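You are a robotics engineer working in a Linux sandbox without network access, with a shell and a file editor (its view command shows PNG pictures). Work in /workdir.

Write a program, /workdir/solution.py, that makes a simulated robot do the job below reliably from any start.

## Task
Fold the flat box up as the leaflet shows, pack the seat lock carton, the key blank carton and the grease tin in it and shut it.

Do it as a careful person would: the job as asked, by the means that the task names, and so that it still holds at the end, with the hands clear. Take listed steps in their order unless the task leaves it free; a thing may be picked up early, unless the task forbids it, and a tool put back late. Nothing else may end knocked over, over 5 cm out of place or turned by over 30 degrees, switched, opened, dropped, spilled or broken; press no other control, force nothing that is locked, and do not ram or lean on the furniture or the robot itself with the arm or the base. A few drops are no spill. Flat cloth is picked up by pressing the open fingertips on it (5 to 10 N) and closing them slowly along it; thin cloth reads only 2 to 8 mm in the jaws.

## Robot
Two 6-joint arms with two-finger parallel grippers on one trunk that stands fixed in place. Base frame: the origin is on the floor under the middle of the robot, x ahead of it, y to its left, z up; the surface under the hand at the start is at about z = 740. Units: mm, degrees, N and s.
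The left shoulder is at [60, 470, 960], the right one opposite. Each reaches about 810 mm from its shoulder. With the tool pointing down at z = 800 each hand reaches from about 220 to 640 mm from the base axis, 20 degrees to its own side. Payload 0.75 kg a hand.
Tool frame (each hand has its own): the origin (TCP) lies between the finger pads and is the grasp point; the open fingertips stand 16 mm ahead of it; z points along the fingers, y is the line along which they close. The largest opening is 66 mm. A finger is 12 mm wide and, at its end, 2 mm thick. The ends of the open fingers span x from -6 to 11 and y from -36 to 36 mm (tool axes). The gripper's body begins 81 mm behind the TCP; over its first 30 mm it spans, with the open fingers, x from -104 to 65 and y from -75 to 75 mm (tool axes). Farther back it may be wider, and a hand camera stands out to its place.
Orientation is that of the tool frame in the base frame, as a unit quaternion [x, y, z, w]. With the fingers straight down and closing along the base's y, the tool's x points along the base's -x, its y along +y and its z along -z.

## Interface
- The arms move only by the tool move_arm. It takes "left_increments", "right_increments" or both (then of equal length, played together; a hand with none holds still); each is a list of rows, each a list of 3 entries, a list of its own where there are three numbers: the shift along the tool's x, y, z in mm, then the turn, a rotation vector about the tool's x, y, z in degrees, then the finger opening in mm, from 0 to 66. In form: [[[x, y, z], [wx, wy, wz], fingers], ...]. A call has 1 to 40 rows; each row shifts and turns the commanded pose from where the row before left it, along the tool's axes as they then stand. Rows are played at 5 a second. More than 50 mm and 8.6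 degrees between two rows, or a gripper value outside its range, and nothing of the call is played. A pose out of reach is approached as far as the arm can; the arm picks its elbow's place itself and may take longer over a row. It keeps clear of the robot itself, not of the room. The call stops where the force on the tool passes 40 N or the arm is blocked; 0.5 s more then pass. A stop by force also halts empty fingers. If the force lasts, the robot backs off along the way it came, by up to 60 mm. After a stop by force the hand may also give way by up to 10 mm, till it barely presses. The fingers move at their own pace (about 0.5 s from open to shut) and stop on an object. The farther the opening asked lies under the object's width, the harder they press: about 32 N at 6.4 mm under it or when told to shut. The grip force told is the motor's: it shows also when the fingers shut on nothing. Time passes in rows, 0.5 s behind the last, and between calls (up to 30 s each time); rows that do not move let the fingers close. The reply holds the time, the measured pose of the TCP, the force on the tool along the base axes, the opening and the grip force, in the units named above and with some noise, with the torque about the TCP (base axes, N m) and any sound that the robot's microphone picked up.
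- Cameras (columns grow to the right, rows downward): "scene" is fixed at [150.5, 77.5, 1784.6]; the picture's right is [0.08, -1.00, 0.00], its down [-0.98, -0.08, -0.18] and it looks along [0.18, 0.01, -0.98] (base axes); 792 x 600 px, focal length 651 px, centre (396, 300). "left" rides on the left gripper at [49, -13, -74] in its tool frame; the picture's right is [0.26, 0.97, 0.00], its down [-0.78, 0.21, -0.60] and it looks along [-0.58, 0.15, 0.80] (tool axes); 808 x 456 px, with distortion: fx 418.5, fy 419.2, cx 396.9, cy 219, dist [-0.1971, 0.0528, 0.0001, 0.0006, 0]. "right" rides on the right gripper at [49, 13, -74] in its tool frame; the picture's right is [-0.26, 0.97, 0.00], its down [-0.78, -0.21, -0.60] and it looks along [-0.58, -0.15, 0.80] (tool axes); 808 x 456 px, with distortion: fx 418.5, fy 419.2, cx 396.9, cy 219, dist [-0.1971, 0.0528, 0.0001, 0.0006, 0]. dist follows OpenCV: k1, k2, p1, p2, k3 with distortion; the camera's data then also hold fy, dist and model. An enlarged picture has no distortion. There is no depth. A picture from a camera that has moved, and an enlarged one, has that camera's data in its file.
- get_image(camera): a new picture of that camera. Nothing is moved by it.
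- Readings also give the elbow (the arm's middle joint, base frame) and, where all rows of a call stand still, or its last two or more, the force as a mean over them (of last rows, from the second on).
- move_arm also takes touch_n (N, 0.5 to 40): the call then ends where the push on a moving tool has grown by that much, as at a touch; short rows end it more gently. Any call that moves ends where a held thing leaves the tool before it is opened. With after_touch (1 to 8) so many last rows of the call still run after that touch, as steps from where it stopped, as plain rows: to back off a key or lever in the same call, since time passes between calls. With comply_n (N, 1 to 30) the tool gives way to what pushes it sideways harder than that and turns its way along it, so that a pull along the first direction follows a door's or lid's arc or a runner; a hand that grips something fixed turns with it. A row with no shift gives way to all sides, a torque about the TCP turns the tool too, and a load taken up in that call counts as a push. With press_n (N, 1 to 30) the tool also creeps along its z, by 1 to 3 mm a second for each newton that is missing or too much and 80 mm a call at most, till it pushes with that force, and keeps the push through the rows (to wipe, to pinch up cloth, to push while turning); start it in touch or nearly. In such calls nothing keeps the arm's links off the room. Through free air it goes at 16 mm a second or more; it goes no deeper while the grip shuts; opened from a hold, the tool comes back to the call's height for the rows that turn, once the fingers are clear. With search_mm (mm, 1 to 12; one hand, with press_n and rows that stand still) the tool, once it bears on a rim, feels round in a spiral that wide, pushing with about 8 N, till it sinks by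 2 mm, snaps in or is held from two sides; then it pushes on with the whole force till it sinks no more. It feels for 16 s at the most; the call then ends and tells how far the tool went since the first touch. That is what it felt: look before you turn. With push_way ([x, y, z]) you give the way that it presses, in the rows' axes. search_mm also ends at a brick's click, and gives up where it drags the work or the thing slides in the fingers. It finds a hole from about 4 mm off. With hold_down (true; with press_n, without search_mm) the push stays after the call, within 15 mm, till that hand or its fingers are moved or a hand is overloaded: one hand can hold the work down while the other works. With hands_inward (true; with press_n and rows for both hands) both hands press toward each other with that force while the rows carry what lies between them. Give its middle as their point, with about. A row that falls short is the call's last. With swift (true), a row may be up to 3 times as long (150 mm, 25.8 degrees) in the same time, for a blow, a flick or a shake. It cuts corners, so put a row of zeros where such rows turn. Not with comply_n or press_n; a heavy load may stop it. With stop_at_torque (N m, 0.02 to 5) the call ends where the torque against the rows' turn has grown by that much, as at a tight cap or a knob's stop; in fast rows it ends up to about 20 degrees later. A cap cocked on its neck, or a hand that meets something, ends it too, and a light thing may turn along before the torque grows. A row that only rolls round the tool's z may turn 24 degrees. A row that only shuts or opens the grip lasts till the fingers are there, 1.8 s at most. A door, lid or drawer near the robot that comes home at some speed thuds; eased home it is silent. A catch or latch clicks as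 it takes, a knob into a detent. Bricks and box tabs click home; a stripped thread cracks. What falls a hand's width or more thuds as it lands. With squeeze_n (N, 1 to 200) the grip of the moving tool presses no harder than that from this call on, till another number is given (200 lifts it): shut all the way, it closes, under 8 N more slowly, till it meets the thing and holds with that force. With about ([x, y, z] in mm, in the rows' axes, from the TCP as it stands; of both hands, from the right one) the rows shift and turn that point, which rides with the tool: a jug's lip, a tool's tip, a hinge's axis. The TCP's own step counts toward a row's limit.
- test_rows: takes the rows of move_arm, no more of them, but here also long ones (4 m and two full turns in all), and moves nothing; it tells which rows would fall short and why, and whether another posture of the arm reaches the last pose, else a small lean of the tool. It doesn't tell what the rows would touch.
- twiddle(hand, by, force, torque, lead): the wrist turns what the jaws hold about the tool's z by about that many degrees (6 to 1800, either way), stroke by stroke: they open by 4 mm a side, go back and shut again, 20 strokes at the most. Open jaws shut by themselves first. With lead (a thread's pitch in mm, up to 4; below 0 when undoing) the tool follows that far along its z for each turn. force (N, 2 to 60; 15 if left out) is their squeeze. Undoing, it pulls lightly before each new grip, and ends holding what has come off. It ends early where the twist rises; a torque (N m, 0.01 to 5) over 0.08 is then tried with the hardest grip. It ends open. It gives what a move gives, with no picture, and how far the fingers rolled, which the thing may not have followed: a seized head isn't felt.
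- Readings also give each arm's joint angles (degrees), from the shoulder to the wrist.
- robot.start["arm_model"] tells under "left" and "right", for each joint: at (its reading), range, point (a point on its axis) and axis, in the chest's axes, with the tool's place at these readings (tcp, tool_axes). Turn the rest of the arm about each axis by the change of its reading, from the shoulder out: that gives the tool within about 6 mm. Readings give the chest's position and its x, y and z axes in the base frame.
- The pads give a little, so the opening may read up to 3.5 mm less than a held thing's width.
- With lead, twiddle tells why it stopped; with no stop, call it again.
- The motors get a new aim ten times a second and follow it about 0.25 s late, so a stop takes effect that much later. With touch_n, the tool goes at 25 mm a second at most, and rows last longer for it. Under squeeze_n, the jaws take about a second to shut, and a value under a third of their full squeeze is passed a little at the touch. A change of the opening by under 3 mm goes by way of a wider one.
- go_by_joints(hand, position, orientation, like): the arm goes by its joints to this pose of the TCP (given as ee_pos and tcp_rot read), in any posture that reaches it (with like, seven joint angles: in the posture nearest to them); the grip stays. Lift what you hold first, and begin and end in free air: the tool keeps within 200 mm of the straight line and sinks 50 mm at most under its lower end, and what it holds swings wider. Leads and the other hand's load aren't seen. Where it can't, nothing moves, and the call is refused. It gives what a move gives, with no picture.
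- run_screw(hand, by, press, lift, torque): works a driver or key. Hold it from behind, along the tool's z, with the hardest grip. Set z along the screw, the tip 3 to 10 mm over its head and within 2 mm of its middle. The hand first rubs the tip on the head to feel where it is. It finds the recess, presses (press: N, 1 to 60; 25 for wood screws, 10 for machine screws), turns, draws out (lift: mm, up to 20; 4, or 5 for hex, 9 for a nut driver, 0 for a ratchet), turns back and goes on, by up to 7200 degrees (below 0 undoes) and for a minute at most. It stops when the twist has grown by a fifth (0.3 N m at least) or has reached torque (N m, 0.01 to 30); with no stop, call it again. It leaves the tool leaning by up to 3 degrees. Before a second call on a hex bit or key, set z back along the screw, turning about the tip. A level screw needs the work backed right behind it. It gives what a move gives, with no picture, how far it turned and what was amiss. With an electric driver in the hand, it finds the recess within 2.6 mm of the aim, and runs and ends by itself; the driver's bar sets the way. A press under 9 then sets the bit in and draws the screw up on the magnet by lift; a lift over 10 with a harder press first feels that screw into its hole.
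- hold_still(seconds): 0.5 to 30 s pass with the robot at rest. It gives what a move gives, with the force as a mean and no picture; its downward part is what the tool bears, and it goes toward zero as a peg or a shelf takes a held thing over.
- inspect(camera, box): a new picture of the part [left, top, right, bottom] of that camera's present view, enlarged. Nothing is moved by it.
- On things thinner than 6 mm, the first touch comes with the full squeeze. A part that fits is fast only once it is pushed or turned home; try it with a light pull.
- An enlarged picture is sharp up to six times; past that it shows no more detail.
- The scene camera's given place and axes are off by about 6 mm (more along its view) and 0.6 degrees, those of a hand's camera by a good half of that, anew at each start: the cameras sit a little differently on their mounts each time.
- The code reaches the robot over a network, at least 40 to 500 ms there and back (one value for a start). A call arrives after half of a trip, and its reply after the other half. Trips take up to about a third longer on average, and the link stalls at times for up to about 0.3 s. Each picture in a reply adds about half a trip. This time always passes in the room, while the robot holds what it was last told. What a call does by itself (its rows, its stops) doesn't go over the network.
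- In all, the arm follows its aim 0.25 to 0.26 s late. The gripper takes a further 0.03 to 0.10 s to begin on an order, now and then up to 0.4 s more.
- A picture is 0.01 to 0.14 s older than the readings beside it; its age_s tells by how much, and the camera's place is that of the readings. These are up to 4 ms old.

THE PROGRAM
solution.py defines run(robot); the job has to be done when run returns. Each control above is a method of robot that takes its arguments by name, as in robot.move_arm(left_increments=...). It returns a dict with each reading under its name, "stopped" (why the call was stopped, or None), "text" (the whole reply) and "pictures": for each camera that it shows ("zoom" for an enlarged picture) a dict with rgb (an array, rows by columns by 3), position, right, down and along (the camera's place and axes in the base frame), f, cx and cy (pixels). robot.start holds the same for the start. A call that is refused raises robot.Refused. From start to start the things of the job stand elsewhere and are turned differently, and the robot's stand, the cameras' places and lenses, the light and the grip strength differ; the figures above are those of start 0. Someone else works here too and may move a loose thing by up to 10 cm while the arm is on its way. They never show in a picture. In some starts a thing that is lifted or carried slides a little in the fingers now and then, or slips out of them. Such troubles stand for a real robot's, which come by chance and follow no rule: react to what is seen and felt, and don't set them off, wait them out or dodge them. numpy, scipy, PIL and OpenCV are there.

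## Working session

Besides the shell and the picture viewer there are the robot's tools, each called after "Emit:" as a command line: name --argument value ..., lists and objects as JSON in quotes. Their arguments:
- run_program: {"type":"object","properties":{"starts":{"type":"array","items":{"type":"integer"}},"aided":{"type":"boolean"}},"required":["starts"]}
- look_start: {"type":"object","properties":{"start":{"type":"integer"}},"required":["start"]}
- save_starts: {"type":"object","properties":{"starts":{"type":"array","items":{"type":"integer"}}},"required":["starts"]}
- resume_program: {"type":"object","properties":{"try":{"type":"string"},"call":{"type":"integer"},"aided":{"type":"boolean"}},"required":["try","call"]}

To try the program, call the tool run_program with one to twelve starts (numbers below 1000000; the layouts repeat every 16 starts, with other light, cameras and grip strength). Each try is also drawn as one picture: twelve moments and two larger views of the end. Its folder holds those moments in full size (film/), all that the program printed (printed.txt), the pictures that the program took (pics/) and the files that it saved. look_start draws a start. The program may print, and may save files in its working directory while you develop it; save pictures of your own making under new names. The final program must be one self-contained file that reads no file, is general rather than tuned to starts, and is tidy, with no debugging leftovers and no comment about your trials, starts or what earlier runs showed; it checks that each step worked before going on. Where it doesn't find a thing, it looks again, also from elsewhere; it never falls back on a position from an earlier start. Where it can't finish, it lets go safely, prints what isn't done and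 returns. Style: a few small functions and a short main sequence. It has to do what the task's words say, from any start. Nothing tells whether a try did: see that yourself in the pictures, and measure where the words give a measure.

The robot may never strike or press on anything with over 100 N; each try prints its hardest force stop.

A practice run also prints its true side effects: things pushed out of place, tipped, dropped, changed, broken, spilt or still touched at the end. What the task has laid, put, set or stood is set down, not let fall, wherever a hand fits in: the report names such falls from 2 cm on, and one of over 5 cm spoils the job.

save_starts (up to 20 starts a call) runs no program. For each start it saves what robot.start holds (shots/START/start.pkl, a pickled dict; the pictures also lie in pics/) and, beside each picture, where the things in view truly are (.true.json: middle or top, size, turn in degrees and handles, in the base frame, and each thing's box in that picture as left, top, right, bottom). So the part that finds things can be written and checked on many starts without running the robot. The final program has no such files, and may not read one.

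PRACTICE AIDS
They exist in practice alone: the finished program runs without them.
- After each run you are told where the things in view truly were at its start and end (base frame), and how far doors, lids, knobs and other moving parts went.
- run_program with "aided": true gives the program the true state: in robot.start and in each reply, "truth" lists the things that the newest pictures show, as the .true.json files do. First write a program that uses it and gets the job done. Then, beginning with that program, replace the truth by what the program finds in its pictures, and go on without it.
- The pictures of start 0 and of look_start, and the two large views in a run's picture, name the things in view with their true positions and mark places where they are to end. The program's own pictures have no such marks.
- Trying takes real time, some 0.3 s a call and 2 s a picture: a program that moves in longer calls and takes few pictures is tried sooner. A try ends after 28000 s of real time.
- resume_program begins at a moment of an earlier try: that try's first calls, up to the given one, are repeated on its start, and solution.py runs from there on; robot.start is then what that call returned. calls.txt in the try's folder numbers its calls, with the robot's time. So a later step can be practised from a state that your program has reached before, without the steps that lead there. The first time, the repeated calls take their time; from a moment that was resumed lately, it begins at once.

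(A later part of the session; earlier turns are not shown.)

```bash
cd /workdir; cat src/c_job.py
```

```text
# ------------------------------------------------------------------------------------- working at the box

FRONT, LID = -1, 1  # the two ends of the box, and the hands that stand there
WORK_X = 390
TRAY_Y, LID_Y, PACK_Y = 0, -110, -30  # where along its own y the box lies while these are worked on


def along(end, lean):
    """Tool axes with the fingers closing along x and the hand leaning toward its own shoulder."""
    return turn(-end * lean * X) @ turn(-end * 90 * Z) @ DOWN


def across(lean):
    """Tool axes with the fingers closing along y and pointing toward +y by an angle."""
    return turn(lean * X) @ DOWN


def tip(point, axes, width=0, finger=0, force=ZERO, toward=-Z, inset=0):
    """The way that puts a fingertip (-1 or 1; 0 for the middle) on a point, with its corner that leads."""
    point = np.array(point, float)
    corner = TIP + [5 * np.clip(8 * axes[:, 0] @ toward, -1, 1), finger * width / 2, -inset]
    return Way(point - axes @ corner, axes, width, np.array(force, float), point)


class Job(Rig):
    """The rig together with what is known of the box. One hand may hold the box down while the other works."""

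    def __init__(self, robot):
        super().__init__(robot)
        self.stand = Stand()
        self.box = None
        self.locked = set()  # panels that can no longer move
        self.holder = self.hold_way = None

    def arm(self, end):
        return self.arms[end * self.box.lid < 0]

    def headroom(self):
        """A height at which the hands pass over the box."""
        return 130 if self.box is None else max(130, self.box.rim()[0][:, 2].max() - TABLE + 70)

    def reach(self, end, way):
        self.travel(self.arm(end), self.box.world(way), self.headroom())

    def move(self, end, way, step=22):
        self.go(self.arm(end), self.box.world(way), step)

    def shift(self, end, vector):
        self.go(self.arm(end), self.arm(end).way.moved(self.box.axes @ vector))

    def work(self, end, ways):
        """Plays ways given in box axes. The holding hand pushes back, so that the box stays put."""
        ways = [self.box.world(way) for way in ways]
        paths = {self.arm(end): ways}
        if self.holder:
            paths[self.holder] = [self.hold_way._replace(force=self.hold_way.force - way.force * [.5, .5, 0])
                                  for way in ways]
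        self.play(paths)

    def hold(self, end, way, force):
        """Presses the box down with one hand, and checks that the box is still under it."""
        self.reach(end, way.moved(6 * Z))
        self.work(end, [way._replace(force=-share * force * Z) for share in (0, .35, .7, 1)])
        self.keep_holding(end)
        self.holder.heading *= 0.4  # friction would otherwise count toward the force at which the robot stops

    def keep_holding(self, end):
        self.holder, self.hold_way, before = self.arm(end), self.arm(end).way, self.box
        self.look()
        if np.linalg.norm(self.box.origin - before.origin) > 20:
            raise Setback("the box has moved")

    def release(self):
        arm, way, self.holder = self.holder, self.hold_way, None
        if arm:
            self.play({arm: [way._replace(force=share * way.force) for share in (.6, .2, -.1)]})
            self.go(arm, way.moved(70 * Z))

    def withdraw(self):
        """Gets both hands off the box after a setback, the holding one last."""
        for arm in sorted(self.arms, key=lambda arm: arm is self.holder):
            if arm.way.place[2] < TABLE + 150:
                free = arm.way.moved(ZERO)._replace(width=max(arm.way.width, 30))
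                try:
                    self.play({arm: [free, free] + line(free, free.moved(15 * Z - 45 * free.axes[:, 2]))})
                except Setback as setback:
                    print(f"While drawing back: {setback}")
        self.holder = None

    def send(self, ways):
        """Takes arms to poses high over the table."""
        paths = {arm: route(arm.way, way, self.headroom()) for arm, way in ways.items()
                 if np.linalg.norm(arm.way.place - way.place) > 1}
        if paths:
            self.glide({arm: path + line(path[-1], ways[arm]) for arm, path in paths.items()})

    def park(self):
        """Both hands high and to the sides, out of the scene camera's view."""
        self.send({arm: Way(np.array([330, 470 * arm.side, 1130.]), along(arm.side, 0), 66) for arm in self.arms})

    def shoot(self, mount):
        return Shot(mount, self.robot.get_image(camera=mount.name))

    def close_up(self):
        """An enlarged picture of the box by the scene camera."""
        pixels = self.scene.camera.project(self.box.rim()[0])
        size = np.array(self.scene.tan.shape[::-1])
        half = size / 2 * min(1, ((np.ptp(pixels, axis=0) + 110 / self.scene.pixel) / size).max())
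        middle = np.clip((pixels.min(0) + pixels.max(0)) / 2, half, size - half)
        return Shot(self.stand, self.robot.inspect(camera="scene", box=np.r_[middle - half, middle + half].round().tolist()))

    def look(self, expected=None):
        """Fits the box anew to the scene camera's view and the free hands', with some panels' expected angles."""
        free = [arm for arm in self.arms if arm is not self.holder]
        for height, swing in ((190, 30), (190, 30), (280, 60), (340, 90)):
            self.send({arm: Way(np.array([300, 300 * arm.side, TABLE + height]), along(arm.side, 8), 66) for arm in free})
            views = [self.close_up()] + [self.shoot(arm) for arm in free]
            box = find_folds(views, self.box, expected) if expected else self.box
            spotted = locate(views, box, swing)[0]
            jump = np.linalg.norm(spotted.origin - box.origin) + 2 * abs(spotted["yaw"] - box["yaw"])
            if jump > 25:
                self.box = self.box.changed({name: spotted[name] for name in ("x", "y", "yaw")})
                continue
            loose = [name for name in PANELS if box[name] > 0 and name not in self.locked]
            box, agreeing = fit_box(views, spotted if jump > 8 else box, loose)
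            if agreeing >= 30:
                self.box = box
                return
        raise Unfinished("the box cannot be made out")

    def survey(self):
        """Views of the whole table, one after another from different places."""
        self.park()
        self.scene = self.shoot(self.stand)
        yield self.scene
        for y in (300, 480, 130):
            self.send({arm: Way(np.array([300, y * arm.side, 1020.]), turn(15 * Y) @ DOWN, 66) for arm in self.arms})
            yield from (self.shoot(mount) for mount in (self.stand, *self.arms))


def find_blank(job):
    """Finds the flat blank with the scene camera."""
    for view in job.survey():
        if view.mount is job.stand:
            guesses = [Box(lid, {"x": 410, "y": 0}) for lid in (1, -1)]
            job.box, share = max((locate([view], guess, 90) for guess in guesses), key=lambda found: found[1])
            if share > 0.6:
                return
    raise Unfinished("the flat box was not found")


def viewpoints(arm, box):
    """Poses, with the wrist turned every way, from which the arm's camera sees the blank."""
    home = np.array([300, 300 * arm.side, 950])
    for lean, roll, pitch, distance, offset in (
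            (0, 0, 25, 400, 60), (0, 45, 15, 340, 130), (0, 90, 15, 300, 40), (0, 130, 20, 330, 100),
            (25, 90, 0, 330, -40), (10, 90, 0, 380, 60), (35, 60, 15, 300, 0), (25, 0, 0, 280, 100),
            (0, -45, 15, 300, 150), (-12, 0, 0, 270, 120), (10, 20, -8, 340, 0)):
        axes = turn(-arm.side * lean * X) @ turn(-arm.side * roll * Z) @ turn(pitch * Y) @ DOWN
        target = box.origin + 55 * box.axes[:, 1] + offset * arm.side * Y
        place = target - axes @ (np.array([49, -13 * arm.side, -74]) + distance * np.array([-.45, .12 * arm.side, .88]))
        way = Way(np.clip(place, (250, -500, TABLE + 100), (440, 500, 1100)), axes, 66)
        for _ in range(20):
            if arm.margin(line(arm.way, way)) > 3:
                yield way
                break
            way = way.moved(0.15 * (home - way.place))


def sight(job, shot, sightings, reaches):
    """Adds a shot of the blank to the sightings and fits its mount again."""
    outline = locate([shot], job.box, 9)[0]
    for reach in reaches:
        sightings[shot] = find_edges(shot, outline, reach)
        related = {other: edges for other, edges in sightings.items() if other.mount in (job.stand, shot.mount)}
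        outline = job.box = adjust(related, job.box, reach / 3)


def calibrate(job):
    """Learns the errors of both arms and of all cameras from views of the flat blank."""
    for _ in range(3):
        find_blank(job)
        sightings = {}
        sight(job, job.close_up(), sightings, (16, 8, 4))
        for arm in job.arms:
            for way in viewpoints(arm, job.box):
                job.go(arm, way, 30)
                sight(job, job.shoot(arm), sightings, (16, 8, 4))
            job.park()
        for _ in range(2):
            sightings = {shot: find_edges(shot, job.box, 4) for shot in sightings}
            job.box = adjust(sightings, job.box, 1)
        last = job.close_up()
        sightings[last] = find_edges(last, job.box, 4)
        good = [shot.mount for shot, edges in sightings.items() if (abs(edges.misses(shot.camera, job.box)) < 1.5).sum() > 40]
        if good.count(job.stand) == 2 and all(good.count(arm) >= 8 for arm in job.arms):
            return
    raise Unfinished("the arms could not be calibrated")


# ------------------------------------------------------------------------------------------ moving things

def search(job, item):
    for view in job.survey():
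        found = find_item(view, item)
        if found:
            return found
    raise Unfinished(f"the {item.name} was not found")


def grasp_way(item, yaw, lean):
    """The open hand round an item, with the fingertips a little below its middle."""
    axes = turn(yaw * Z) @ turn(lean * Y) @ DOWN
    return Way(item.place + item.size[2] / 2 * Z - axes @ (TIP - 4 * Z), axes, min(66, item.size[1] + 24))


def peering(way):
    """A pose from which the hand's camera sees what a grasp would take."""
    return way.moved(35 * way.axes[:, 0] * [1, 1, 0] + 75 * Z)._replace(width=66)


def carry_height(job, start, end):
    """The height of the TCP at which a held item passes just over what lies on its way."""
    rim = job.box.rim()[0]
    track = np.linspace(start.place, end.place, 20)
    near = np.linalg.norm((rim[:, None] - track)[..., :2], axis=-1).min(1) < 70
    return rim[near, 2].max(initial=TABLE + 25) - TABLE + 36


def hand_room(job, way):
    """How far the gripper's body keeps from the raised card and from the robot's own platform."""
    body = np.array([(-104, 0, -84), (62, 0, -68), (0, 75, -78), (0, -75, -78), (-50, 0, -84)]) @ way.axes.T + way.place
    to_card = np.linalg.norm(job.box.rim()[0][:, None] - body, axis=-1).min() - 25
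    return min(to_card, np.maximum(body[:, 0] - 190, body[:, 2] - 865).min())


def plan_transfer(job, item, goals):
    """The arm, goal and hand poses for moving an item that keep farthest from all limits."""
    plans = []
    yaws = range(0, 360, 30) if item.round else (item.yaw, item.yaw + 180)
    for arm, goal, yaw, flip, lean in product(job.arms, goals, yaws, (0, 180), (0, -10, 10, -20, 20)):
        start, end = grasp_way(item, yaw, lean), grasp_way(goal, goal.yaw + flip, lean)
        if min(arm.margin([way]) for way in (start, end, peering(start), peering(end))) > 0:
            paths = route(arm.way, start, job.headroom()), route(start, end, carry_height(job, start, end)) + [end]
            margin = min(*map(arm.margin, paths), hand_room(job, start), hand_room(job, end), 10)
            swing = np.linalg.norm(turn_vector(start.axes.T @ end.axes))
            plans.append((margin - 0.25 * abs(lean) - 0.01 * swing, arm, goal, start, end))
    if not plans:
        raise Setback(f"no arm can take the {item.name} there")
    return max(plans, key=lambda plan: plan[0])[1:]


def set_down(job, arm, item, way, height):
    way = way._replace(width=0)
    job.travel(arm, way.moved(Z), height, carrying=True)
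    job.play({arm: [way.moved(-Z)]}, carrying=True)
    job.grip(arm, item.size[1] + 6)
    job.go(arm, way.moved(70 * Z)._replace(width=item.size[1] + 6), 18)


def transfer(job, item, goals):
    """Moves an item to one of some goals. Gives the goal, and the item as it is then seen to lie."""
    for _ in range(4):
        arm, goal, start, end = plan_transfer(job, item, goals)
        job.travel(arm, peering(start), job.headroom())
        seen = find_item(job.shoot(arm), item)
        if not seen:
            raise Setback(f"the {item.name} is gone")
        swing = 0 if item.round else (seen.yaw - item.yaw + 90) % 180 - 90
        shift, item = seen.place - item.place, seen
        if np.linalg.norm(shift) < 10 and abs(swing) < 8:
            break
    else:
        raise Setback(f"the {item.name} does not lie still")
    start = Way(start.place + shift, turn(swing * Z) @ start.axes, start.width)
    job.travel(arm, start, start.place[2] - TABLE + 40)
    if not -6 < job.grip(arm, 0, squeeze=15) - item.size[1] < 3:
        job.grip(arm, start.width)
        raise Setback(f"missed the {item.name}")
    try:
        set_down(job, arm, item, end, carry_height(job, start, end))
    except Setback:
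        if item.size[1] - 6 < job.reading[arm.name + "_width"] < item.size[1] + 3:
            set_down(job, arm, item, start, carry_height(job, start, end))
        raise
    job.go(arm, peering(end))
    return goal, find_item(job.shoot(arm), item)


def between(box, goal, share):
    return box.changed({name: box[name] + share * (goal[name] - box[name]) for name in ("x", "y", "yaw")})


def free_spots(top, swept, item):
    """Places for an item on bare table, off the box's way, as near the middle as they come."""
    rim = grown(swept, 8) & ~swept & top.clear
    tones = np.stack([top.tan, top.red - top.green, top.green], -1)
    bare = (abs(tones - np.median(tones[rim], axis=0)) < (0.09, 0.04, 0.4)).all(-1)
    room = np.ones(((item.size[0] + 24) // 4, (item.size[1] + 40) // 4), np.uint8)
    apart = ~grown(top.covered([item.corners()]), 0) | True
    fits = cv2.erode(np.uint8(bare | grown(top.covered([item.corners()]), 3)), room, borderValue=0) & apart
    fits &= cv2.erode(np.uint8(~grown(swept, 5)), room)
    places = top.camera.on_plane(np.argwhere(fits)[:, ::-1].astype(float), TABLE)
    wanted = np.array([430, np.copysign(220, item.place[1]), TABLE])
    return [item._replace(place=place, yaw=0.0) for place in places[np.linalg.norm(places - wanted, axis=1).argsort()[:1]]]


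def make_room(job, goal):
    """Puts aside the goods that lie where the box is to go, or where the fingers will work round it."""
    stations = [between(job.box, goal, share) for share in np.linspace(0, 1, 8)]
    if not job.locked:
        stations.append(goal.changed({"y": goal["y"] - 20 * goal.lid}))
    for _ in range(8):
        scene = next(job.survey())
        top = scene.from_above()
        swept = top.covered([corners for box in stations for corners in box.slabs()])
        goods = [find_item(scene, item) or search(job, item) for item in ITEMS if item.name not in job.packed]
        hindering = [item for item in goods if (top.covered([item.corners()]) & grown(swept, 7)).any()]
        if not hindering:
            return
        try:
            transfer(job, hindering[0], free_spots(top, swept, hindering[0]))
        except Setback as setback:
            print(f"Putting the {hindering[0].name} aside: {setback}")
            job.withdraw()
    raise Unfinished("no room could be made for the box")


def slide(job, goal):
    """Slides the blank over the table with a fingertip of each hand on it."""
    box, offset = job.box, np.clip(WORK_X - job.box["x"], -40, 40)
    spots = {job.arm(FRONT): (offset, -30, CARD), job.arm(LID): (offset, 160, CARD)}

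    def finger(arm, share, press, height=0):
        here, ahead = (moved.origin + moved.axes @ spots[arm] for moved in (between(box, goal, k) for k in (share, share + .01)))
        return tip(here + height * Z, along(arm.side, 20), force=.55 * max(press, 0) * unit(ahead - here) - press * Z)

    for arm in spots:
        job.travel(arm, finger(arm, 0, 0, 6), job.headroom())
    shares = np.linspace(0, 1, 2 + int(np.linalg.norm(goal.origin - box.origin) / 8 + abs(goal["yaw"] - box["yaw"]) / 3))
    job.play({arm: [finger(arm, 0, 0), finger(arm, 0, 4)] + [finger(arm, share, 8) for share in shares] for arm in spots})
    job.play({arm: [finger(arm, 1, press) for press in (8, 6, 4, 2, 0, -2)] + [finger(arm, 1, 0, z) for z in (5, 20, 40)]
              for arm in spots})


def drag(job, goal):
    """Draws the tray over the table by its front wall."""
    arm, way = job.arm(FRONT), tip((0, -65.7, 26), across(3), 30)
    job.reach(FRONT, way)
    if not 4 < job.grip(arm, 0, squeeze=12) < 16:
        job.grip(arm, 30)
        raise Setback("missed the front wall")
    shares = np.linspace(0, 1, 2 + int(np.linalg.norm(goal.origin - job.box.origin) / 15 + abs(goal["yaw"] - job.box["yaw"]) / 4))
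    try:
        job.play({arm: [between(job.box, goal, share).world(way._replace(width=0)) for share in shares]})
    finally:
        job.grip(arm, 30)
    job.go(arm, arm.way.moved(45 * Z))


def bring(job, y):
    """Brings the box square to the robot, to where both hands reach the next fold."""
    for attempt in range(6):
        goal = job.box.changed({"x": WORK_X, "y": y * job.box.lid, "yaw": 0})
        if (abs(goal.origin - job.box.origin) < (14, 22, 1)).all() and abs(job.box["yaw"]) < 6:
            return
        make_room(job, goal)
        job.look()
        goal = between(job.box, goal, min(1, 40 / max(1, abs(job.box["yaw"]))))
        (drag if job.locked else slide)(job, goal)
        job.box = job.box.changed({name: goal[name] for name in ("x", "y", "yaw")})
        job.look()
    raise Setback("the box does not go to its place")
```

```bash
cd /workdir; cat src/d_skills.py src/e_main.py
```

```text
# ------------------------------------------------------------------------------------------------ folding

class Leaf(NamedTuple):
    """A panel that lies on the table, and the hand that lifts it with the inside of its outer finger."""
    end: int
    hinge: np.ndarray
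    out: np.ndarray
    length: float
    axes: np.ndarray
    tilts: tuple  # of the finger toward the hinge, with the panel flat and upright

    def point(self, angle, radius):
        return self.hinge + radius * raised(self.out, angle) - CARD / 2 * raised(self.out, angle + 90)

    def finger(self, point, force=ZERO, angle=0):
        axes = turn(np.interp(angle, (40, 90), self.tilts) * np.cross(Z, self.out)) @ self.axes
        return tip(point, axes, np.interp(angle, (40, 90), (60, 25)), np.sign(axes[:, 1] @ self.out), force)

    def edge(self, angle, below=0, press=0, lift=0):
        """The fingertip some way below the panel's edge, pressing toward the hinge and lifting."""
        point = self.point(angle, self.length) - below * Z if angle < 90 else self.point(angle, self.length - below)
        force = lift * raised(self.out, angle + 90) - press * raised(self.out, angle)
        return self.finger(np.maximum(point, (-np.inf, -np.inf, 0)), force, angle)

    def meeting(self, press):
        """Down onto the table beside the edge, and along the table against it."""
        return [self.finger(self.point(0, self.length + gap), -down * Z - inward * self.out)
                for gap, down, inward in ((6, 0, 0), (6, 4, 0), (3, 4, 2), (0, 4, 4), (0, 3, .6 * press), (0, 3, press))]


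def bite(job, leaf, top=40, press=14):
    """Lifts a flat panel by friction on its edge, far enough that it stays a little off the table."""
    start, lift = leaf.point(0, leaf.length + 6), np.clip(215 / leaf.length, 4.5, 5.5)
    job.reach(leaf.end, leaf.finger(start + 5 * Z))
    job.work(leaf.end, leaf.meeting(press))
    job.work(leaf.end, [leaf.edge(top * k, 0, press, lift * min(1, 1.8 * k)) for k in (.1, .25, .4, .6, .8, 1)])
    held = job.reading[job.arm(leaf.end).name + "_grip_force"] > 1
    job.work(leaf.end, [leaf.edge(top, 0, press / 2, lift / 2), leaf.edge(top), leaf.edge(top).moved(12 * leaf.out),
                        leaf.finger(start + 10 * Z), leaf.finger(start + 4 * Z)])
    return held


def overbend(job, leaf, name, limit):
    """Bends a panel up and over to an angle, and lets it spring back."""
    def pushing(angle, share=1):
        known = (8, 16, 25, 45, 55, 70, 90, 100)
        return leaf.edge(angle, np.interp(angle, known, (4, 5, 5, 5, 6, 8, 11, 11)),
                         share * np.interp(angle, known, (8, 8, 7, 5, 3, 1, 0, 0)),
                         share * np.interp(angle, known, (1, 3, 4, 4, 4, 3, 3, 4)))

    begin = job.box[name] - 5
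    if begin < 15:
        if not bite(job, leaf):
            bite(job, leaf, press=15.5)
        job.work(leaf.end, leaf.meeting(8))
    else:
        job.reach(leaf.end, pushing(begin, 0).moved(8 * leaf.out))
    job.work(leaf.end, [pushing(angle) for angle in (8, 16, 25, 35, 45, 55, 70, 90) if angle > min(begin, 89)])
    job.work(leaf.end, [pushing(angle) for angle in np.linspace(90, limit, 2 + (limit - 90) // 10)] + [pushing(limit, 1.3)])
    job.work(leaf.end, [pushing(angle, 0) for angle in np.linspace(limit, 0.58 * limit - 25, 7)])
    job.shift(leaf.end, 60 * Z)


def raise_side(job, name):
    sign = SIDES[name.split()[0]]
    job.hold(FRONT, tip((-45 * sign, -10, CARD), along(FRONT, 33)), 15)
    overbend(job, Leaf(LID, np.array([81.5 * sign, 15, CARD / 2]), sign * X, 47, along(LID, 33), (5.5, 5.5)), name, 142)


def crease_wing(job, name):
    sign = SIDES[name.split()[0]]
    job.hold(FRONT, tip((-35 * sign, 182, CARD), along(FRONT, 35)), 15)
    overbend(job, Leaf(LID, np.array([76.9 * sign, 198, CARD / 2]), sign * X, 39.1, along(LID, 33), (5.5, 5.5)), name, 176)


def crease_flap(job, name):
    """Creases the flap only so far that its spring will hold the shut lid down."""
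    job.hold(FRONT, tip((0, 152, CARD), across(28)), 12)
    overbend(job, Leaf(LID, np.array([0, 244, CARD / 2]), Y, 38.6, DOWN, (8, 20)), name, 100)


def turn_ear(job, name):
    """Sweeps an ear inward with the shut fingers; once the sides stand fast, right round against its side."""
    out, end = SIDES[name.split()[0]] * X, FRONT if "front" in name else LID
    axes, limit = along(end, 22 if job.locked else 25), 174 if job.locked else 140
    fingers = np.array([(x, y * (1.5 + .456 * back), -back) for back in (0, 29)
                        for x in (-5 - .4 * back, 5 + .18 * back) for y in (1, -1)]) @ axes.T

    def sweep(angle, force, gap=0):
        side = 90 if job.locked else np.interp(angle, (-20, 0, 40, 90, 140), (70, 72, 82, 76, 72))
        cos, sin = cos_sin(angle)
        inward = raised(out, side + 90)
        onward, outside = cos * end * Y + sin * inward, sin * end * Y - cos * inward
        point = (81.5 * out + 65.7 * end * Y + CARD / 2 * Z + 19 * raised(out, side)
                 + np.interp(angle, (0, 90, 170), (36, 41, 45)) * onward)
        return tip(point + (CARD / 2 + gap - (fingers @ outside).min()) * outside, axes, force=-force * outside, toward=ZERO)

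    if job.locked:
        hold_wall_top(job, 33)
    else:
        job.hold(-end, tip((0, 30 if end == FRONT else -40, CARD), along(-end, 33)), 15)
    begin = job.box[name] - 10
    job.reach(end, sweep(begin - 10, 0, 2))
    job.work(end, [sweep(angle, 1.4) for angle in np.linspace(begin, limit, 2 + int(limit - begin) // 13)]
             + [sweep(limit, 3 if job.locked else 1.4)])
    job.work(end, [sweep(angle, 0, 1) for angle in np.linspace(limit, 0.6 * limit - 27, 6)])
    job.shift(end, 60 * Z)


def hold_wall_top(job, lean):
    job.hold(FRONT, tip((0, -65, 50), along(FRONT, lean), 60), 12)


def on_panel(end, angles, radius, outside=CARD / 2):
    """A point on the outside of a panel in the row at one end of the base, and that panel's inward normal."""
    lengths = (47, 127.8 if end == LID else 6.9)[:len(angles) - 1] + (radius,)
    slopes = np.cumsum(angles)
    inward = raised(end * Y, slopes[-1] + 90)
    reach = sum(length * raised(end * Y, slope) for length, slope in zip(lengths, slopes))
    return np.array([0, 69.15 * end, CARD / 2]) + reach - outside * inward, inward


def curl_front(job, name):
    """Curls the wall top and the inner wall up into a hook, while the front wall still lies on the table."""
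    job.hold(LID, tip((0, 35, CARD), along(LID, 33)), 15)
    strip = Leaf(FRONT, np.array([0, -111, CARD / 2]), -Y, 56, DOWN, (8, 8))
    if job.box["top"] + job.box["inner"] > 20:
        job.reach(FRONT, strip.finger((0, -176, 6)))
    elif not bite(job, strip, 36, 13):
        bite(job, strip, 36, 14.5)
    hook = strip._replace(hinge=np.array([0, -118, 3.5]))

    def outer(angle, radius, below, lean, width, forward=0, upward=0):
        return tip(hook.point(angle, radius) - below * Z, across(lean), width, -1, (0, forward, upward))

    job.work(FRONT, [tip((0, -168, 6), across(5), 40, -1)] + [outer(*row) for row in (
        (20, 49, 10, 5, 40, 2, 0), (30, 49, 11, 3, 35, 4, .5), (42, 49, 11, 0, 30, 4, 0), (56, 49, 12, -3, 25, 4, -1),
        (72, 49, 13, -6, 25, 3.5, -1.5), (90, 49, 14, -8, 25, 3, -1.5))])
    job.work(FRONT, [outer(angle, 36, 0, lean, 25, 3 * cos_sin(angle)[1], 3 * cos_sin(angle)[0] - 1)
                     for angle, lean in ((102, -6), (114, -3), (126, 0), (138, 3))])
    job.work(FRONT, [outer(angle, 38, 0, 5, 35) for angle in (120, 100, 80, 60, 45)]
             + [tip((0, -165, 25), across(10), 60, -1)])


def raise_front(job, name):
    """Slips a finger under the hook and swings the front wall up, the other finger passing over it."""
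    def outer(y, z, lean=35, forward=0, upward=0, width=66):
        return tip((0, y, z), across(lean), width, -1, (0, forward, upward))

    def under(angle, radius, *rest):
        return outer(*on_panel(FRONT, [angle], radius)[0][1:], *rest)

    job.hold(LID, tip((0, 35, CARD), along(LID, 33)), 15)
    beside = min(-135, on_panel(FRONT, [job.box[panel] for panel in ("front", "top", "inner")], 47)[0][1] - 18)
    job.reach(FRONT, outer(beside, 12))
    job.work(FRONT, [outer(max(y, beside), z) for y, z in ((-150, 9), (-140, 5), (-130, 3))] + [outer(-122, 2.5, 35, 1)])
    job.work(FRONT, [under(*row) for row in ((3, 49, 35, 4, 1), (6, 47, 35, 4, 2.5), (12, 45, 35, 3.5, 3),
                                             (20, 42, 35, 3, 3), (30, 39, 35, 2.5, 3))])
    job.work(FRONT, [under(angle, 37, lean, 3 * cos_sin(angle)[1] + 1, 3 * cos_sin(angle)[0] - 1)
                     for angle, lean in ((42, 32), (54, 29), (66, 26), (78, 24), (90, 24), (102, 24))])
    job.work(FRONT, [under(angle, radius, 22) for angle, radius in ((95, 46), (82, 50), (68, 54), (56, 58))]
             + [outer(*row) for row in ((-110, 60, 22), (-116, 78, 22), (-120, 100, 18), (-124, 125, 18))])


def hold_sides_upright(job):
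    """Lays a finger on each back ear and presses them down and together, which pulls both sides upright."""
    pointing = along(LID, 68)[:, 2]

    def on_ears(near, far, over_near, over_far, press_near, press_far, y=81):
        ears = [81.5 * sign * X + y * Y + 57 * raised(sign * X, angle + 39.7) + (CARD / 2 + over) * Z
                for sign, angle, over in ((-1, near, over_near), (1, far, over_far))]
        span = ears[1] - ears[0]
        closing = unit(span - pointing * (span @ pointing))
        axes = np.stack([np.cross(closing, pointing), closing, pointing], 1)
        return Way(np.mean(ears, 0) - axes @ (17.3, 0, -37), axes, min(66, np.linalg.norm(span) - 50),
                   -(press_near + press_far) * Z, np.average(ears, 0, (press_near + 1e-3, press_far + 1e-3)))

    job.reach(LID, on_ears(66, 86, 10, 24, 0, 0))
    for rows in (((66, 86, 5, 19, 0, 0), (66, 86, 1, 15, 1, 0), (66, 86, 0, 14, 3, 0)),
                 ((71, 81, 0, 12, 3, 0), (76, 76, 0, 9.5, 3, 0), (81, 71, 0, 7, 3, 0), (86, 66, 0, 5, 3, 0)),
                 ((86, 66, 0, 2, 3, 0), (86, 66, 0, 0, 3, 1), (86, 66, 0, 0, 3, 3)),
                 ((86, 71, 0, 0, 3, 3, 80), (86, 76, 0, 0, 3, 3, 79), (86, 81, 0, 0, 3, 3, 78), (86, 86, 0, 0, 3, 3, 77)),
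                 ((90, 90, 0, 0, 3, 3, 76), (94, 94, 0, 0, 3, 3, 75), (97, 97, 0, 0, 3, 3, 74))):
        job.work(LID, [on_ears(*row) for row in rows])
    job.keep_holding(LID, {f"{side} {part}": 88 for side in SIDES for part in ("side", "front ear")})


def lock_front(job, name):
    """Rolls the hook over the front ears and pinches the double wall till its tabs click into the base."""
    def pinch(point, lean):
        """The opening at which the outer finger just touches the top of the upright front wall."""
        corner = across(lean).T @ (np.array([0, -70.5, 48.5]) - point)
        return 0.096 * min(0, corner[2]) - corner[1]

    def roll(front, curl, radius, lean, gap, force):
        top = min(0.8 * curl, 90)
        point, inward = on_panel(FRONT, (front, top, curl - top), radius)
        wall, normal = on_panel(FRONT, [front], 0)
        width = max((point - wall) @ normal / cos_sin(front + lean - 90)[0], pinch(point, lean) if lean < 5 else 0)
        return tip(point, across(lean), min(width + gap, 52), 1, force * inward)

    def press(y, z, lean, gap, force):
        return tip((0, y, z), across(lean), pinch((0, y, z), lean) + gap, 1, -force * Z)

    hold_sides_upright(job)
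    job.reach(FRONT, tip((0, -130, 68), across(25), 52, 1))
    job.work(FRONT, [tip((0, -115, 69), across(25), 52, 1)] + [roll(*row) for row in (
        (42, 55, 33, 25, 30, 0), (49, 62, 33, 25, 20, 1), (56, 68, 34, 25, 15, 1.5), (63, 74, 34, 25, 10, 2),
        (70, 79, 35, 24, 6, 2.5), (76, 84, 36, 20, 4, 3))])
    job.work(FRONT, [roll(82, 92, 37, 14, 3, 3), roll(88, 100, 37, 8, 2, 3)])
    arm = job.arm(FRONT)
    for ways in ([roll(90, 112, 36, 3, 0, 3), roll(90, 125, 36, -2, -1, 3)],
                 [press(-37, 24, -4, -1, 5), press(-41, 20, -6, -1, 7), press(-44, 17, -6, -1, 8)],
                 [press(-44, 12, -6, -1, 10), press(-44, 7, -6, -1, 12), press(-44, CARD, -6, -1, 12)],
                 [press(-48, CARD, -6, -1, 6), press(-52, CARD, -6, -1, 4)],
                 [press(-55, CARD, -6, -2, 4), press(-58, CARD, -6, -3, 4)],
                 [press(-63, CARD, -6, -4, 4)] * 2, [press(-60, CARD, -6, 0, 4)] * 3, [press(-56, CARD, -6, 1, 4)] * 3):
        job.play({arm: [job.box.world(way) for way in ways]})
    job.play({arm: [arm.way.moved(ZERO)._replace(width=30)] * 3})
    job.shift(FRONT, 70 * Z)


def raise_back(job, name):
    """Pulls the lid up by its flap, so that the card creases at the foot of the back wall and not at the lid."""
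    def at_flap(back, flap, width=0, pull=0, radius=26):
        lid = min(0.3 * back, 5)
        force = pull * raised(Y, back) + min(pull, 1) * raised(Y, back + 90)
        return tip(on_panel(LID, (back, lid, flap), radius, 0)[0], across(back + lid + flap - 90), width, 0, force, inset=8)

    job.hold(FRONT, tip((0, 15, CARD), across(19)), 11)
    back, flap = job.box["back"], job.box["flap"]
    job.reach(LID, at_flap(back, flap, 22, radius=62))
    job.move(LID, at_flap(back, flap, 22), 12)
    job.grip(job.arm(LID), 0)
    job.work(LID, [at_flap(angle, np.interp(angle, (38, 54, 70), (flap, 40, 28)), pull=1.5)
                   for angle in (3, 8, 14, 22, 30, 38, 46, 54, 62, 70) if angle > back])
    job.work(LID, [at_flap(*angles) for angles in ((62, 36), (54, 44), (46, 52), (38, 52), (32, 50))])
    job.grip(job.arm(LID), 25)
    job.move(LID, at_flap(32, 50, 25, radius=75))


def swing_lid(job):
    """Pushes the lid up from behind till the back wall stands, and on till the wings have entered."""
    def behind(back, lid, radius, gap, lean, force):
        point, inward = on_panel(LID, (back, lid), radius, gap)
        return tip(point, along(LID, lean), force=force * inward, toward=inward)

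    back, lid = job.box["back"], job.box["lid"]
    job.reach(LID, behind(back - 2, lid, 175, 8, 65, 0))
    rows = ((28, 2, 112, 4, 65, .3), (38, 3, 110, 2, 65, .5), (48, 4, 108, 1.4, 65, .7), (58, 5, 106, 1.4, 62, .8),
            (68, 6, 102, 1.4, 59, 1), (78, 7, 102, 1.4, 56, 1), (86, 8, 102, 1.4, 53, 1), (91, 12, 102, 1.4, 50, 1),
            (90, 22, 102, 1.4, 48, 1), (90, 32, 102, 1.4, 48, 1), (89, 42, 96, 1.4, 48, 1), (89, 49, 93, 1.4, 49, 1))
    job.work(LID, [behind(back - 4, lid, radius, 8, 65, 0) for radius in (150, 115)]
             + [behind(*row) for row in rows if row[0] + row[1] > back + lid] + [behind(89, 55, 90, 1.4, 50, 1)])


def tuck_flap(job):
    """Folds the flap in with one finger and presses the lid home with the other, the back wall propped."""
    def straddle(slope, flap, radius, lean, back=85, gap=CARD / 2, share=1, down=0):
        point, inward = on_panel(LID, (back, slope - back, flap), radius, gap)
        cos, sin = cos_sin(flap)
        folding = share * 120 * np.clip((flap - 42) / 48, 0, 1) / radius  # from the creases' moments, 120 N mm
        lowering = share * (120 - folding * (radius + 128 * cos)) / (128 * sin)
        force = folding * inward + lowering * raised(Y, slope + flap) - down * Z
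        return tip(point, across(lean), 31, -1, force, inset=1)

    def on_lid(slope, lean, down, forward=0, width=48, gap=CARD / 2):
        return tip(on_panel(LID, (86, slope - 86), 104, gap)[0], across(lean), width, 1, (0, forward, -down))

    def prop(y, z, force=ZERO):
        return tip((0, y, z), along(LID, 45), 50, force=force, toward=-Y)

    def together(ways):
        job.play({job.arm(FRONT): [job.box.world(way) for way in ways],
                  job.arm(LID): [job.box.world(prop(72, 36, -way.force * [.7, .7, 0])) for way in ways]})

    job.holder = None
    job.shift(FRONT, 25 * Z - 45 * Y)
    job.move(FRONT, straddle(144, 41, 28, 40, 89, 24).moved(-35 * Y))
    job.move(FRONT, straddle(144, 41, 28, 40, 89, 13))
    job.work(FRONT, [straddle(144, 41, 28, 40, 89, 6, 0), straddle(144, 44, 28, 40, 89, share=.3),
                     straddle(145, 50, 28, 40, 88, share=.6), straddle(146, 57, 28, 40, 86)])
    job.shift(LID, 25 * Y + 20 * Z)
    for y, z in ((95, 85), (82, 40), (73, 36)):
        job.move(LID, prop(y, z))
    together([straddle(146, *row) for row in ((67, 27, 35), (77, 26, 30), (87, 25, 25), (97, 24, 22), (106, 24, 20))])
    together([straddle(slope, flap, 24, lean, down=.5) for slope, flap, lean in ((151, 106, 24), (156, 106, 29), (160, 105, 33))])
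    together([straddle(164, 103, 24, 37, down=.8), straddle(168, 100, 24, 40, down=.8)])
    together([on_lid(168, 32, 2, 3, 33), on_lid(168, 24, 2, 1.5, 37), on_lid(168, 15, 2, 0, 42), on_lid(168, 6, 2)])
    together([on_lid(172, 3, 3), on_lid(176, 0, 4), on_lid(179, 0, 5), on_lid(180, 0, 5)])
    together([on_lid(180, 0, 2), on_lid(179, 0, 0), on_lid(179, 0, 0, gap=10), on_lid(179, 0, 0, gap=40)])
    job.shift(LID, 30 * Y + 40 * Z)


def shut_lid(job, name):
    hold_wall_top(job, 45)
    swing_lid(job)
    tuck_flap(job)


# ------------------------------------------------------------------------------------------------ the job

def fold(job, action, y, name, least, expected):
    """Repeats an action, with the box in its place, till the pictures show a panel folded far enough."""
    for _ in range(4):
        if job.box[name] >= least:
            break
        try:
            bring(job, y)
            action(job, name)
            job.send_home(action)
            job.release()
        except Setback as setback:
            print(f"Folding the {name}: {setback}")
            job.withdraw()
        job.look(expected)
    if job.box[name] < least:
        raise Unfinished(f"the {name} does not stay folded")
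```

```bash
cd /workdir; cat bot.py; cat mk; cat col.py
```

```text
SHORT={'flat box':'box','flat box inner wall':'inner','flat box wall top':'top','flat box front wall':'front','flat box back wall':'back','flat box lid':'lid','flat box lid flap':'flap'}
for a,n in (('left','-'),('right','+')):
    for k,v in (('side','side'),('front ear','fear'),('back ear','bear'),('lid wing','wing')): SHORT[f'flat box {a} {k}']=v+n
UP=np.array([0,0,1.]); TIPX,TIPZ=3.,16.
def band(h,q,way):
    p,R,O,A=fk(h,q,True); r=(np.hypot(*(O[3]-O[0])[:2])-450)/100
    return np.array([.15,.82+.17*r,.47+.04*r,.21,.24,.2])*way-np.array([0,.34+.18*r,-.14+.15*r,0,.1,0])
class Bot:
    def __init__(s,robot,cal):
        s.r=robot; s.last=robot.start; s.cal=cal; s.log=[]; s.raw={}; s.cmd={}; s.q={}; s.way={}; s.bias={h:np.zeros(6) for h in SIGN}; s.n={}
        s.w={h:robot.start[h+'_width'] for h in SIGN}
        for h in SIGN: s.sync(h)
    def sync(s,h):
        s.raw[h]=s.read(h); s.cmd[h]=s.pose(h); s.q[h]=ik(h,*s.raw[h]); s.way[h]=np.zeros(6); s.n[h]=np.zeros(6)
    def resync(s,h,up=None):
        if up is not None: s.play({h:s.line(s.cmd[h],(s.cmd[h][0]+up,s.cmd[h][1]),s.w[h])})
        p,R=s.read(h); s.last=s.r.go_by_joints(hand=h,position=p.tolist(),orientation=Rot.from_matrix(R).as_quat().tolist()); s.sync(h); s.raw[h]=p,R
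        for d in ([0,0,30],[8,8,15],[-8,-8,-10]): s.go(h,s.cmd[h][0]+d,rot([2,2,2] if d[0]<0 else [-1,-1,-1])@s.cmd[h][1])
        print('bias',h,(s.bias[h]*10).round())
    def read(s,h): return np.array(s.last[h+'_ee_pos'],float),Rot.from_quat(s.last[h+'_tcp_rot']).as_matrix()
    def pose(s,h): return to_true(h,*s.read(h),s.cal[h])
    def aim(s,h,p,R,w,F=None,at=None):
        q=ik(h,*to_read(h,p,R,s.cal[h]))
        if min((q-LIM[:,0]).min(),(LIM[:,1]-q).min())<1.5 or np.abs(q-s.q[h]).max()>60: raise ValueError(f'limit {h} {q} {s.q[h]}')
        s.way[h]=np.clip(s.way[h]+(q-s.q[h])/.12,-1,1); s.q[h]=q; qc=q+band(h,q,s.way[h])-s.bias[h]
        if F is not None: qc=qc+jac(h,q).T@np.r_[F,np.cross(at-p,F)/1000]/KQ
        s.cmd[h]=np.array(p,float),R; s.w[h]=w
        return fk(h,qc)
    def play(s,paths,free=False,**kw):
        rows={h:[] for h in paths}
        for i in range(max(len(v) for v in paths.values())):
            to={h:s.aim(h,*v[min(i,len(v)-1)]) for h,v in paths.items()}
            g=handsep(*[(*s.cmd[h],s.w[h]) for h in SIGN]) if np.linalg.norm(s.cmd['left'][0]-s.cmd['right'][0])<260 else (99,)
            if g[0]<6: print('NEAR',g); assert g[0]>-3
            d={h:(s.raw[h][1].T@(to[h][0]-s.raw[h][0]),rotvec(s.raw[h][1].T@to[h][1])) for h in paths}
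            n=int(max(max(np.linalg.norm(a)/48,np.linalg.norm(b)/8.3) for a,b in d.values()))+1
            for h,(a,b) in d.items():
                rows[h]+=[[(rot(-b*k/n)@a/n).tolist(),(b/n).tolist(),float(np.clip(s.w[h],0,66))] for k in range(n)]; s.raw[h]=to[h]
        for i in range(0,len(rows[h]),40):
            s.last=s.r.move_arm(**{h+'_increments':v[i:i+40] for h,v in rows.items()},**kw)
            for l in s.last['text'].split('\n'):
                if not l.startswith(('left_','right_','clock','chest','left joints','right joints','stops so far')) and l.strip(): print('  NOTE',l[:300])
            if s.last['stopped']:
                for h in paths: s.sync(h); s.bias[h]=np.zeros(6)
                break
        else:
            for h in paths if free else ():
                m=np.abs(s.way[h])>.99; s.n[h]+=m; s.bias[h]+=m*np.maximum(.3,1/(s.n[h]+.2))*np.clip(ik(h,*s.read(h))-s.q[h],-1,1)
        return s.last
    def line(s,a,b,w,step=25,turn=6):
        (p0,R0),(p,R)=a,b; rv=rotvec(R0.T@R); p=np.array(p,float)
        n=int(np.ceil(max(1,np.linalg.norm(p-p0)/step,np.linalg.norm(rv)/turn)))
        return [(p0+(p-p0)*k/n,R0@rot(rv*k/n),w) for k in range(1,n+1)]
    def go(s,h,p,R=None,w=None,step=22,turn=5,**kw):
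        return s.play({h:s.line(s.cmd[h],(p,s.cmd[h][1] if R is None else R),s.w[h] if w is None else w,step,turn)},True,**kw)
    def rep(s,h,tag=''):
        p,R=s.pose(h); snd=[l for l in s.last['text'].split('\n') if ':' not in l or 'sound' in l or 'heard' in l]
        print(tag,h[0],'err',p-s.cmd[h][0],'rot',rotvec(R@s.cmd[h][1].T),'F',s.last[h+'_wrist_force'],'w',s.last[h+'_width'],s.last[h+'_grip_force'])
    def state(s,tag='',box=None,cam=None):
        r=s.r.get_image(camera=cam) if cam else s.r.inspect(camera='scene',box=box) if box else s.r.get_image(camera='scene'); T={SHORT.get(t['name'],t['name']):t for t in r['truth']}
        b=T.get('box',{}); print('   ',tag,b.get('centre'),b.get('yaw'),b.get('tilt'),' '.join(f"{k}:{t['now']:.0f}" for k,t in sorted(T.items()) if 'now' in t and abs(t['now'])>.6)); return T
def park(b,h): b.go(h,[260,-480*SIGN[h],1000],DOWN,66)
def hand(z,y):
    z=np.array(z,float); z/=np.linalg.norm(z); y=y-z*(y@z); y/=np.linalg.norm(y); return np.stack([np.cross(y,z),y,z],1)
def cs(a): return np.cos(np.radians(a)),np.sin(np.radians(a))

def tool(h,lean,y):
    y=np.array(y,float); t=np.cross(y,-UP)
    if t[1]*-SIGN[h]<0: y,t=-y,-t
    c,s=cs(lean); return hand(-c*UP-s*t,y)
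def tcp(R,tip,w=0,side=0):
    x=TIPX+5*np.clip(-R[2,0]*8,-1,1); return tip-R@[x,side*w/2,TIPZ]
PIV={'front':(0,-69.1),'back':(0,69.2),'side+':(81.5,0),'side-':(-81.5,0)}
def boxpose(T):
    A=[(0,0)];Q=[T['box']['centre'][:2]]
    P=dict(PIV)
    if abs(T.get('back',{}).get('now',9))<3: P['lid']=(0,116.2)
    if abs(T.get('front',{}).get('now',9))<3: P['top']=(0,-116); P['inner']=(0,-122.9)
    for k,v in P.items():
        if k in T: A.append(v); Q.append(T[k]['pivot'][:2])
    A=np.array(A,float)@[1,1j]; Q=np.array(Q,float)@[1,1j]
    z=((Q-Q.mean())*np.conj(A-A.mean())).sum()+3000*np.exp(1j*np.radians(T['box']['yaw'])); z/=abs(z); c=Q.mean()-z*A.mean()
    return np.array([c.real,c.imag,740.]),Rz(np.degrees(np.angle(z)))
#!/bin/bash
cd /workdir; cat kin.py model.py cal.py cal0.py col.py bot.py "$@" > solution.py
# dev: clearance between convex parts
# convex parts of the hand in tool axes (dev only)
def _box(x,y,z): return np.array([(a,b,c) for a in x for b in y for c in z],float)
def parts(w):
    P={'rail':_box((-22,22),(-75,75),(-108,-78)),'d405':np.vstack([_box((-104,-55),(-23,23),(-132,-84))]),'mount':_box((-60,0),(-15,15),(-135,-90)),
       'cam':_box((40,62),(-24,24),(-88,-66)),'wrist':_box((-30,30),(-32,32),(-225,-108))}
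    for s in (1,-1):
        P[f'f{s}']=np.array([(x,s*(w/2+y),z) for xs,ys,z in (((-2,8),(0,1.5),16),((-29,20),(6.5,32),-52),((-29,20),(6.5,32),-78)) for x in xs for y in ys])
    return P

_k=np.arange(700)+.5; _z=1-2*_k/700; _a=np.pi*(1+5**.5)*_k
DIRS=np.stack([np.sqrt(1-_z*_z)*np.cos(_a),np.sqrt(1-_z*_z)*np.sin(_a),_z],1)
def sep(A,B,extra=None):
    D=DIRS if extra is None else np.vstack([DIRS,extra,-extra]); s=(B@D.T).min(0)-(A@D.T).max(0); return s.max()
def world(p,R,w): return {k:v@R.T+p for k,v in parts(w).items()}
def handsep(a,b):
    A=world(*a[:3]);B=world(*b[:3]); ex=np.vstack([a[1].T,b[1].T]); return min((sep(x,y,ex),i,j) for i,x in A.items() for j,y in B.items())
def panel_frames(ang):
    T={'base':(np.eye(3),np.zeros(3))}
    for k,(par,pt,ax,_) in PANELS.items():
        if par:
            R=rot(np.r_[ax,0]*ang.get(k,0)); p=np.r_[pt,1.4]; T[k]=T[par][0]@R,T[par][0]@(p-R@p)+T[par][1]
    return T
def panels(ang,C=np.zeros(3),B=np.eye(3)):
    return {k:(np.array([(x,y,z) for x,y in PANELS[k][3] for z in (0,2.8)])@R.T+t)@B.T+C for k,(R,t) in panel_frames(ang).items()}
def cardsep(a,ang,skip=(),C=np.zeros(3),B=np.eye(3)):
    A=world(*a[:3]); F=panel_frames(ang); return min((sep(x,y,np.vstack([a[1].T,(B@F[j][0]).T])),i,j) for i,x in A.items() for j,y in panels(ang,C,B).items() if j not in skip)
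```

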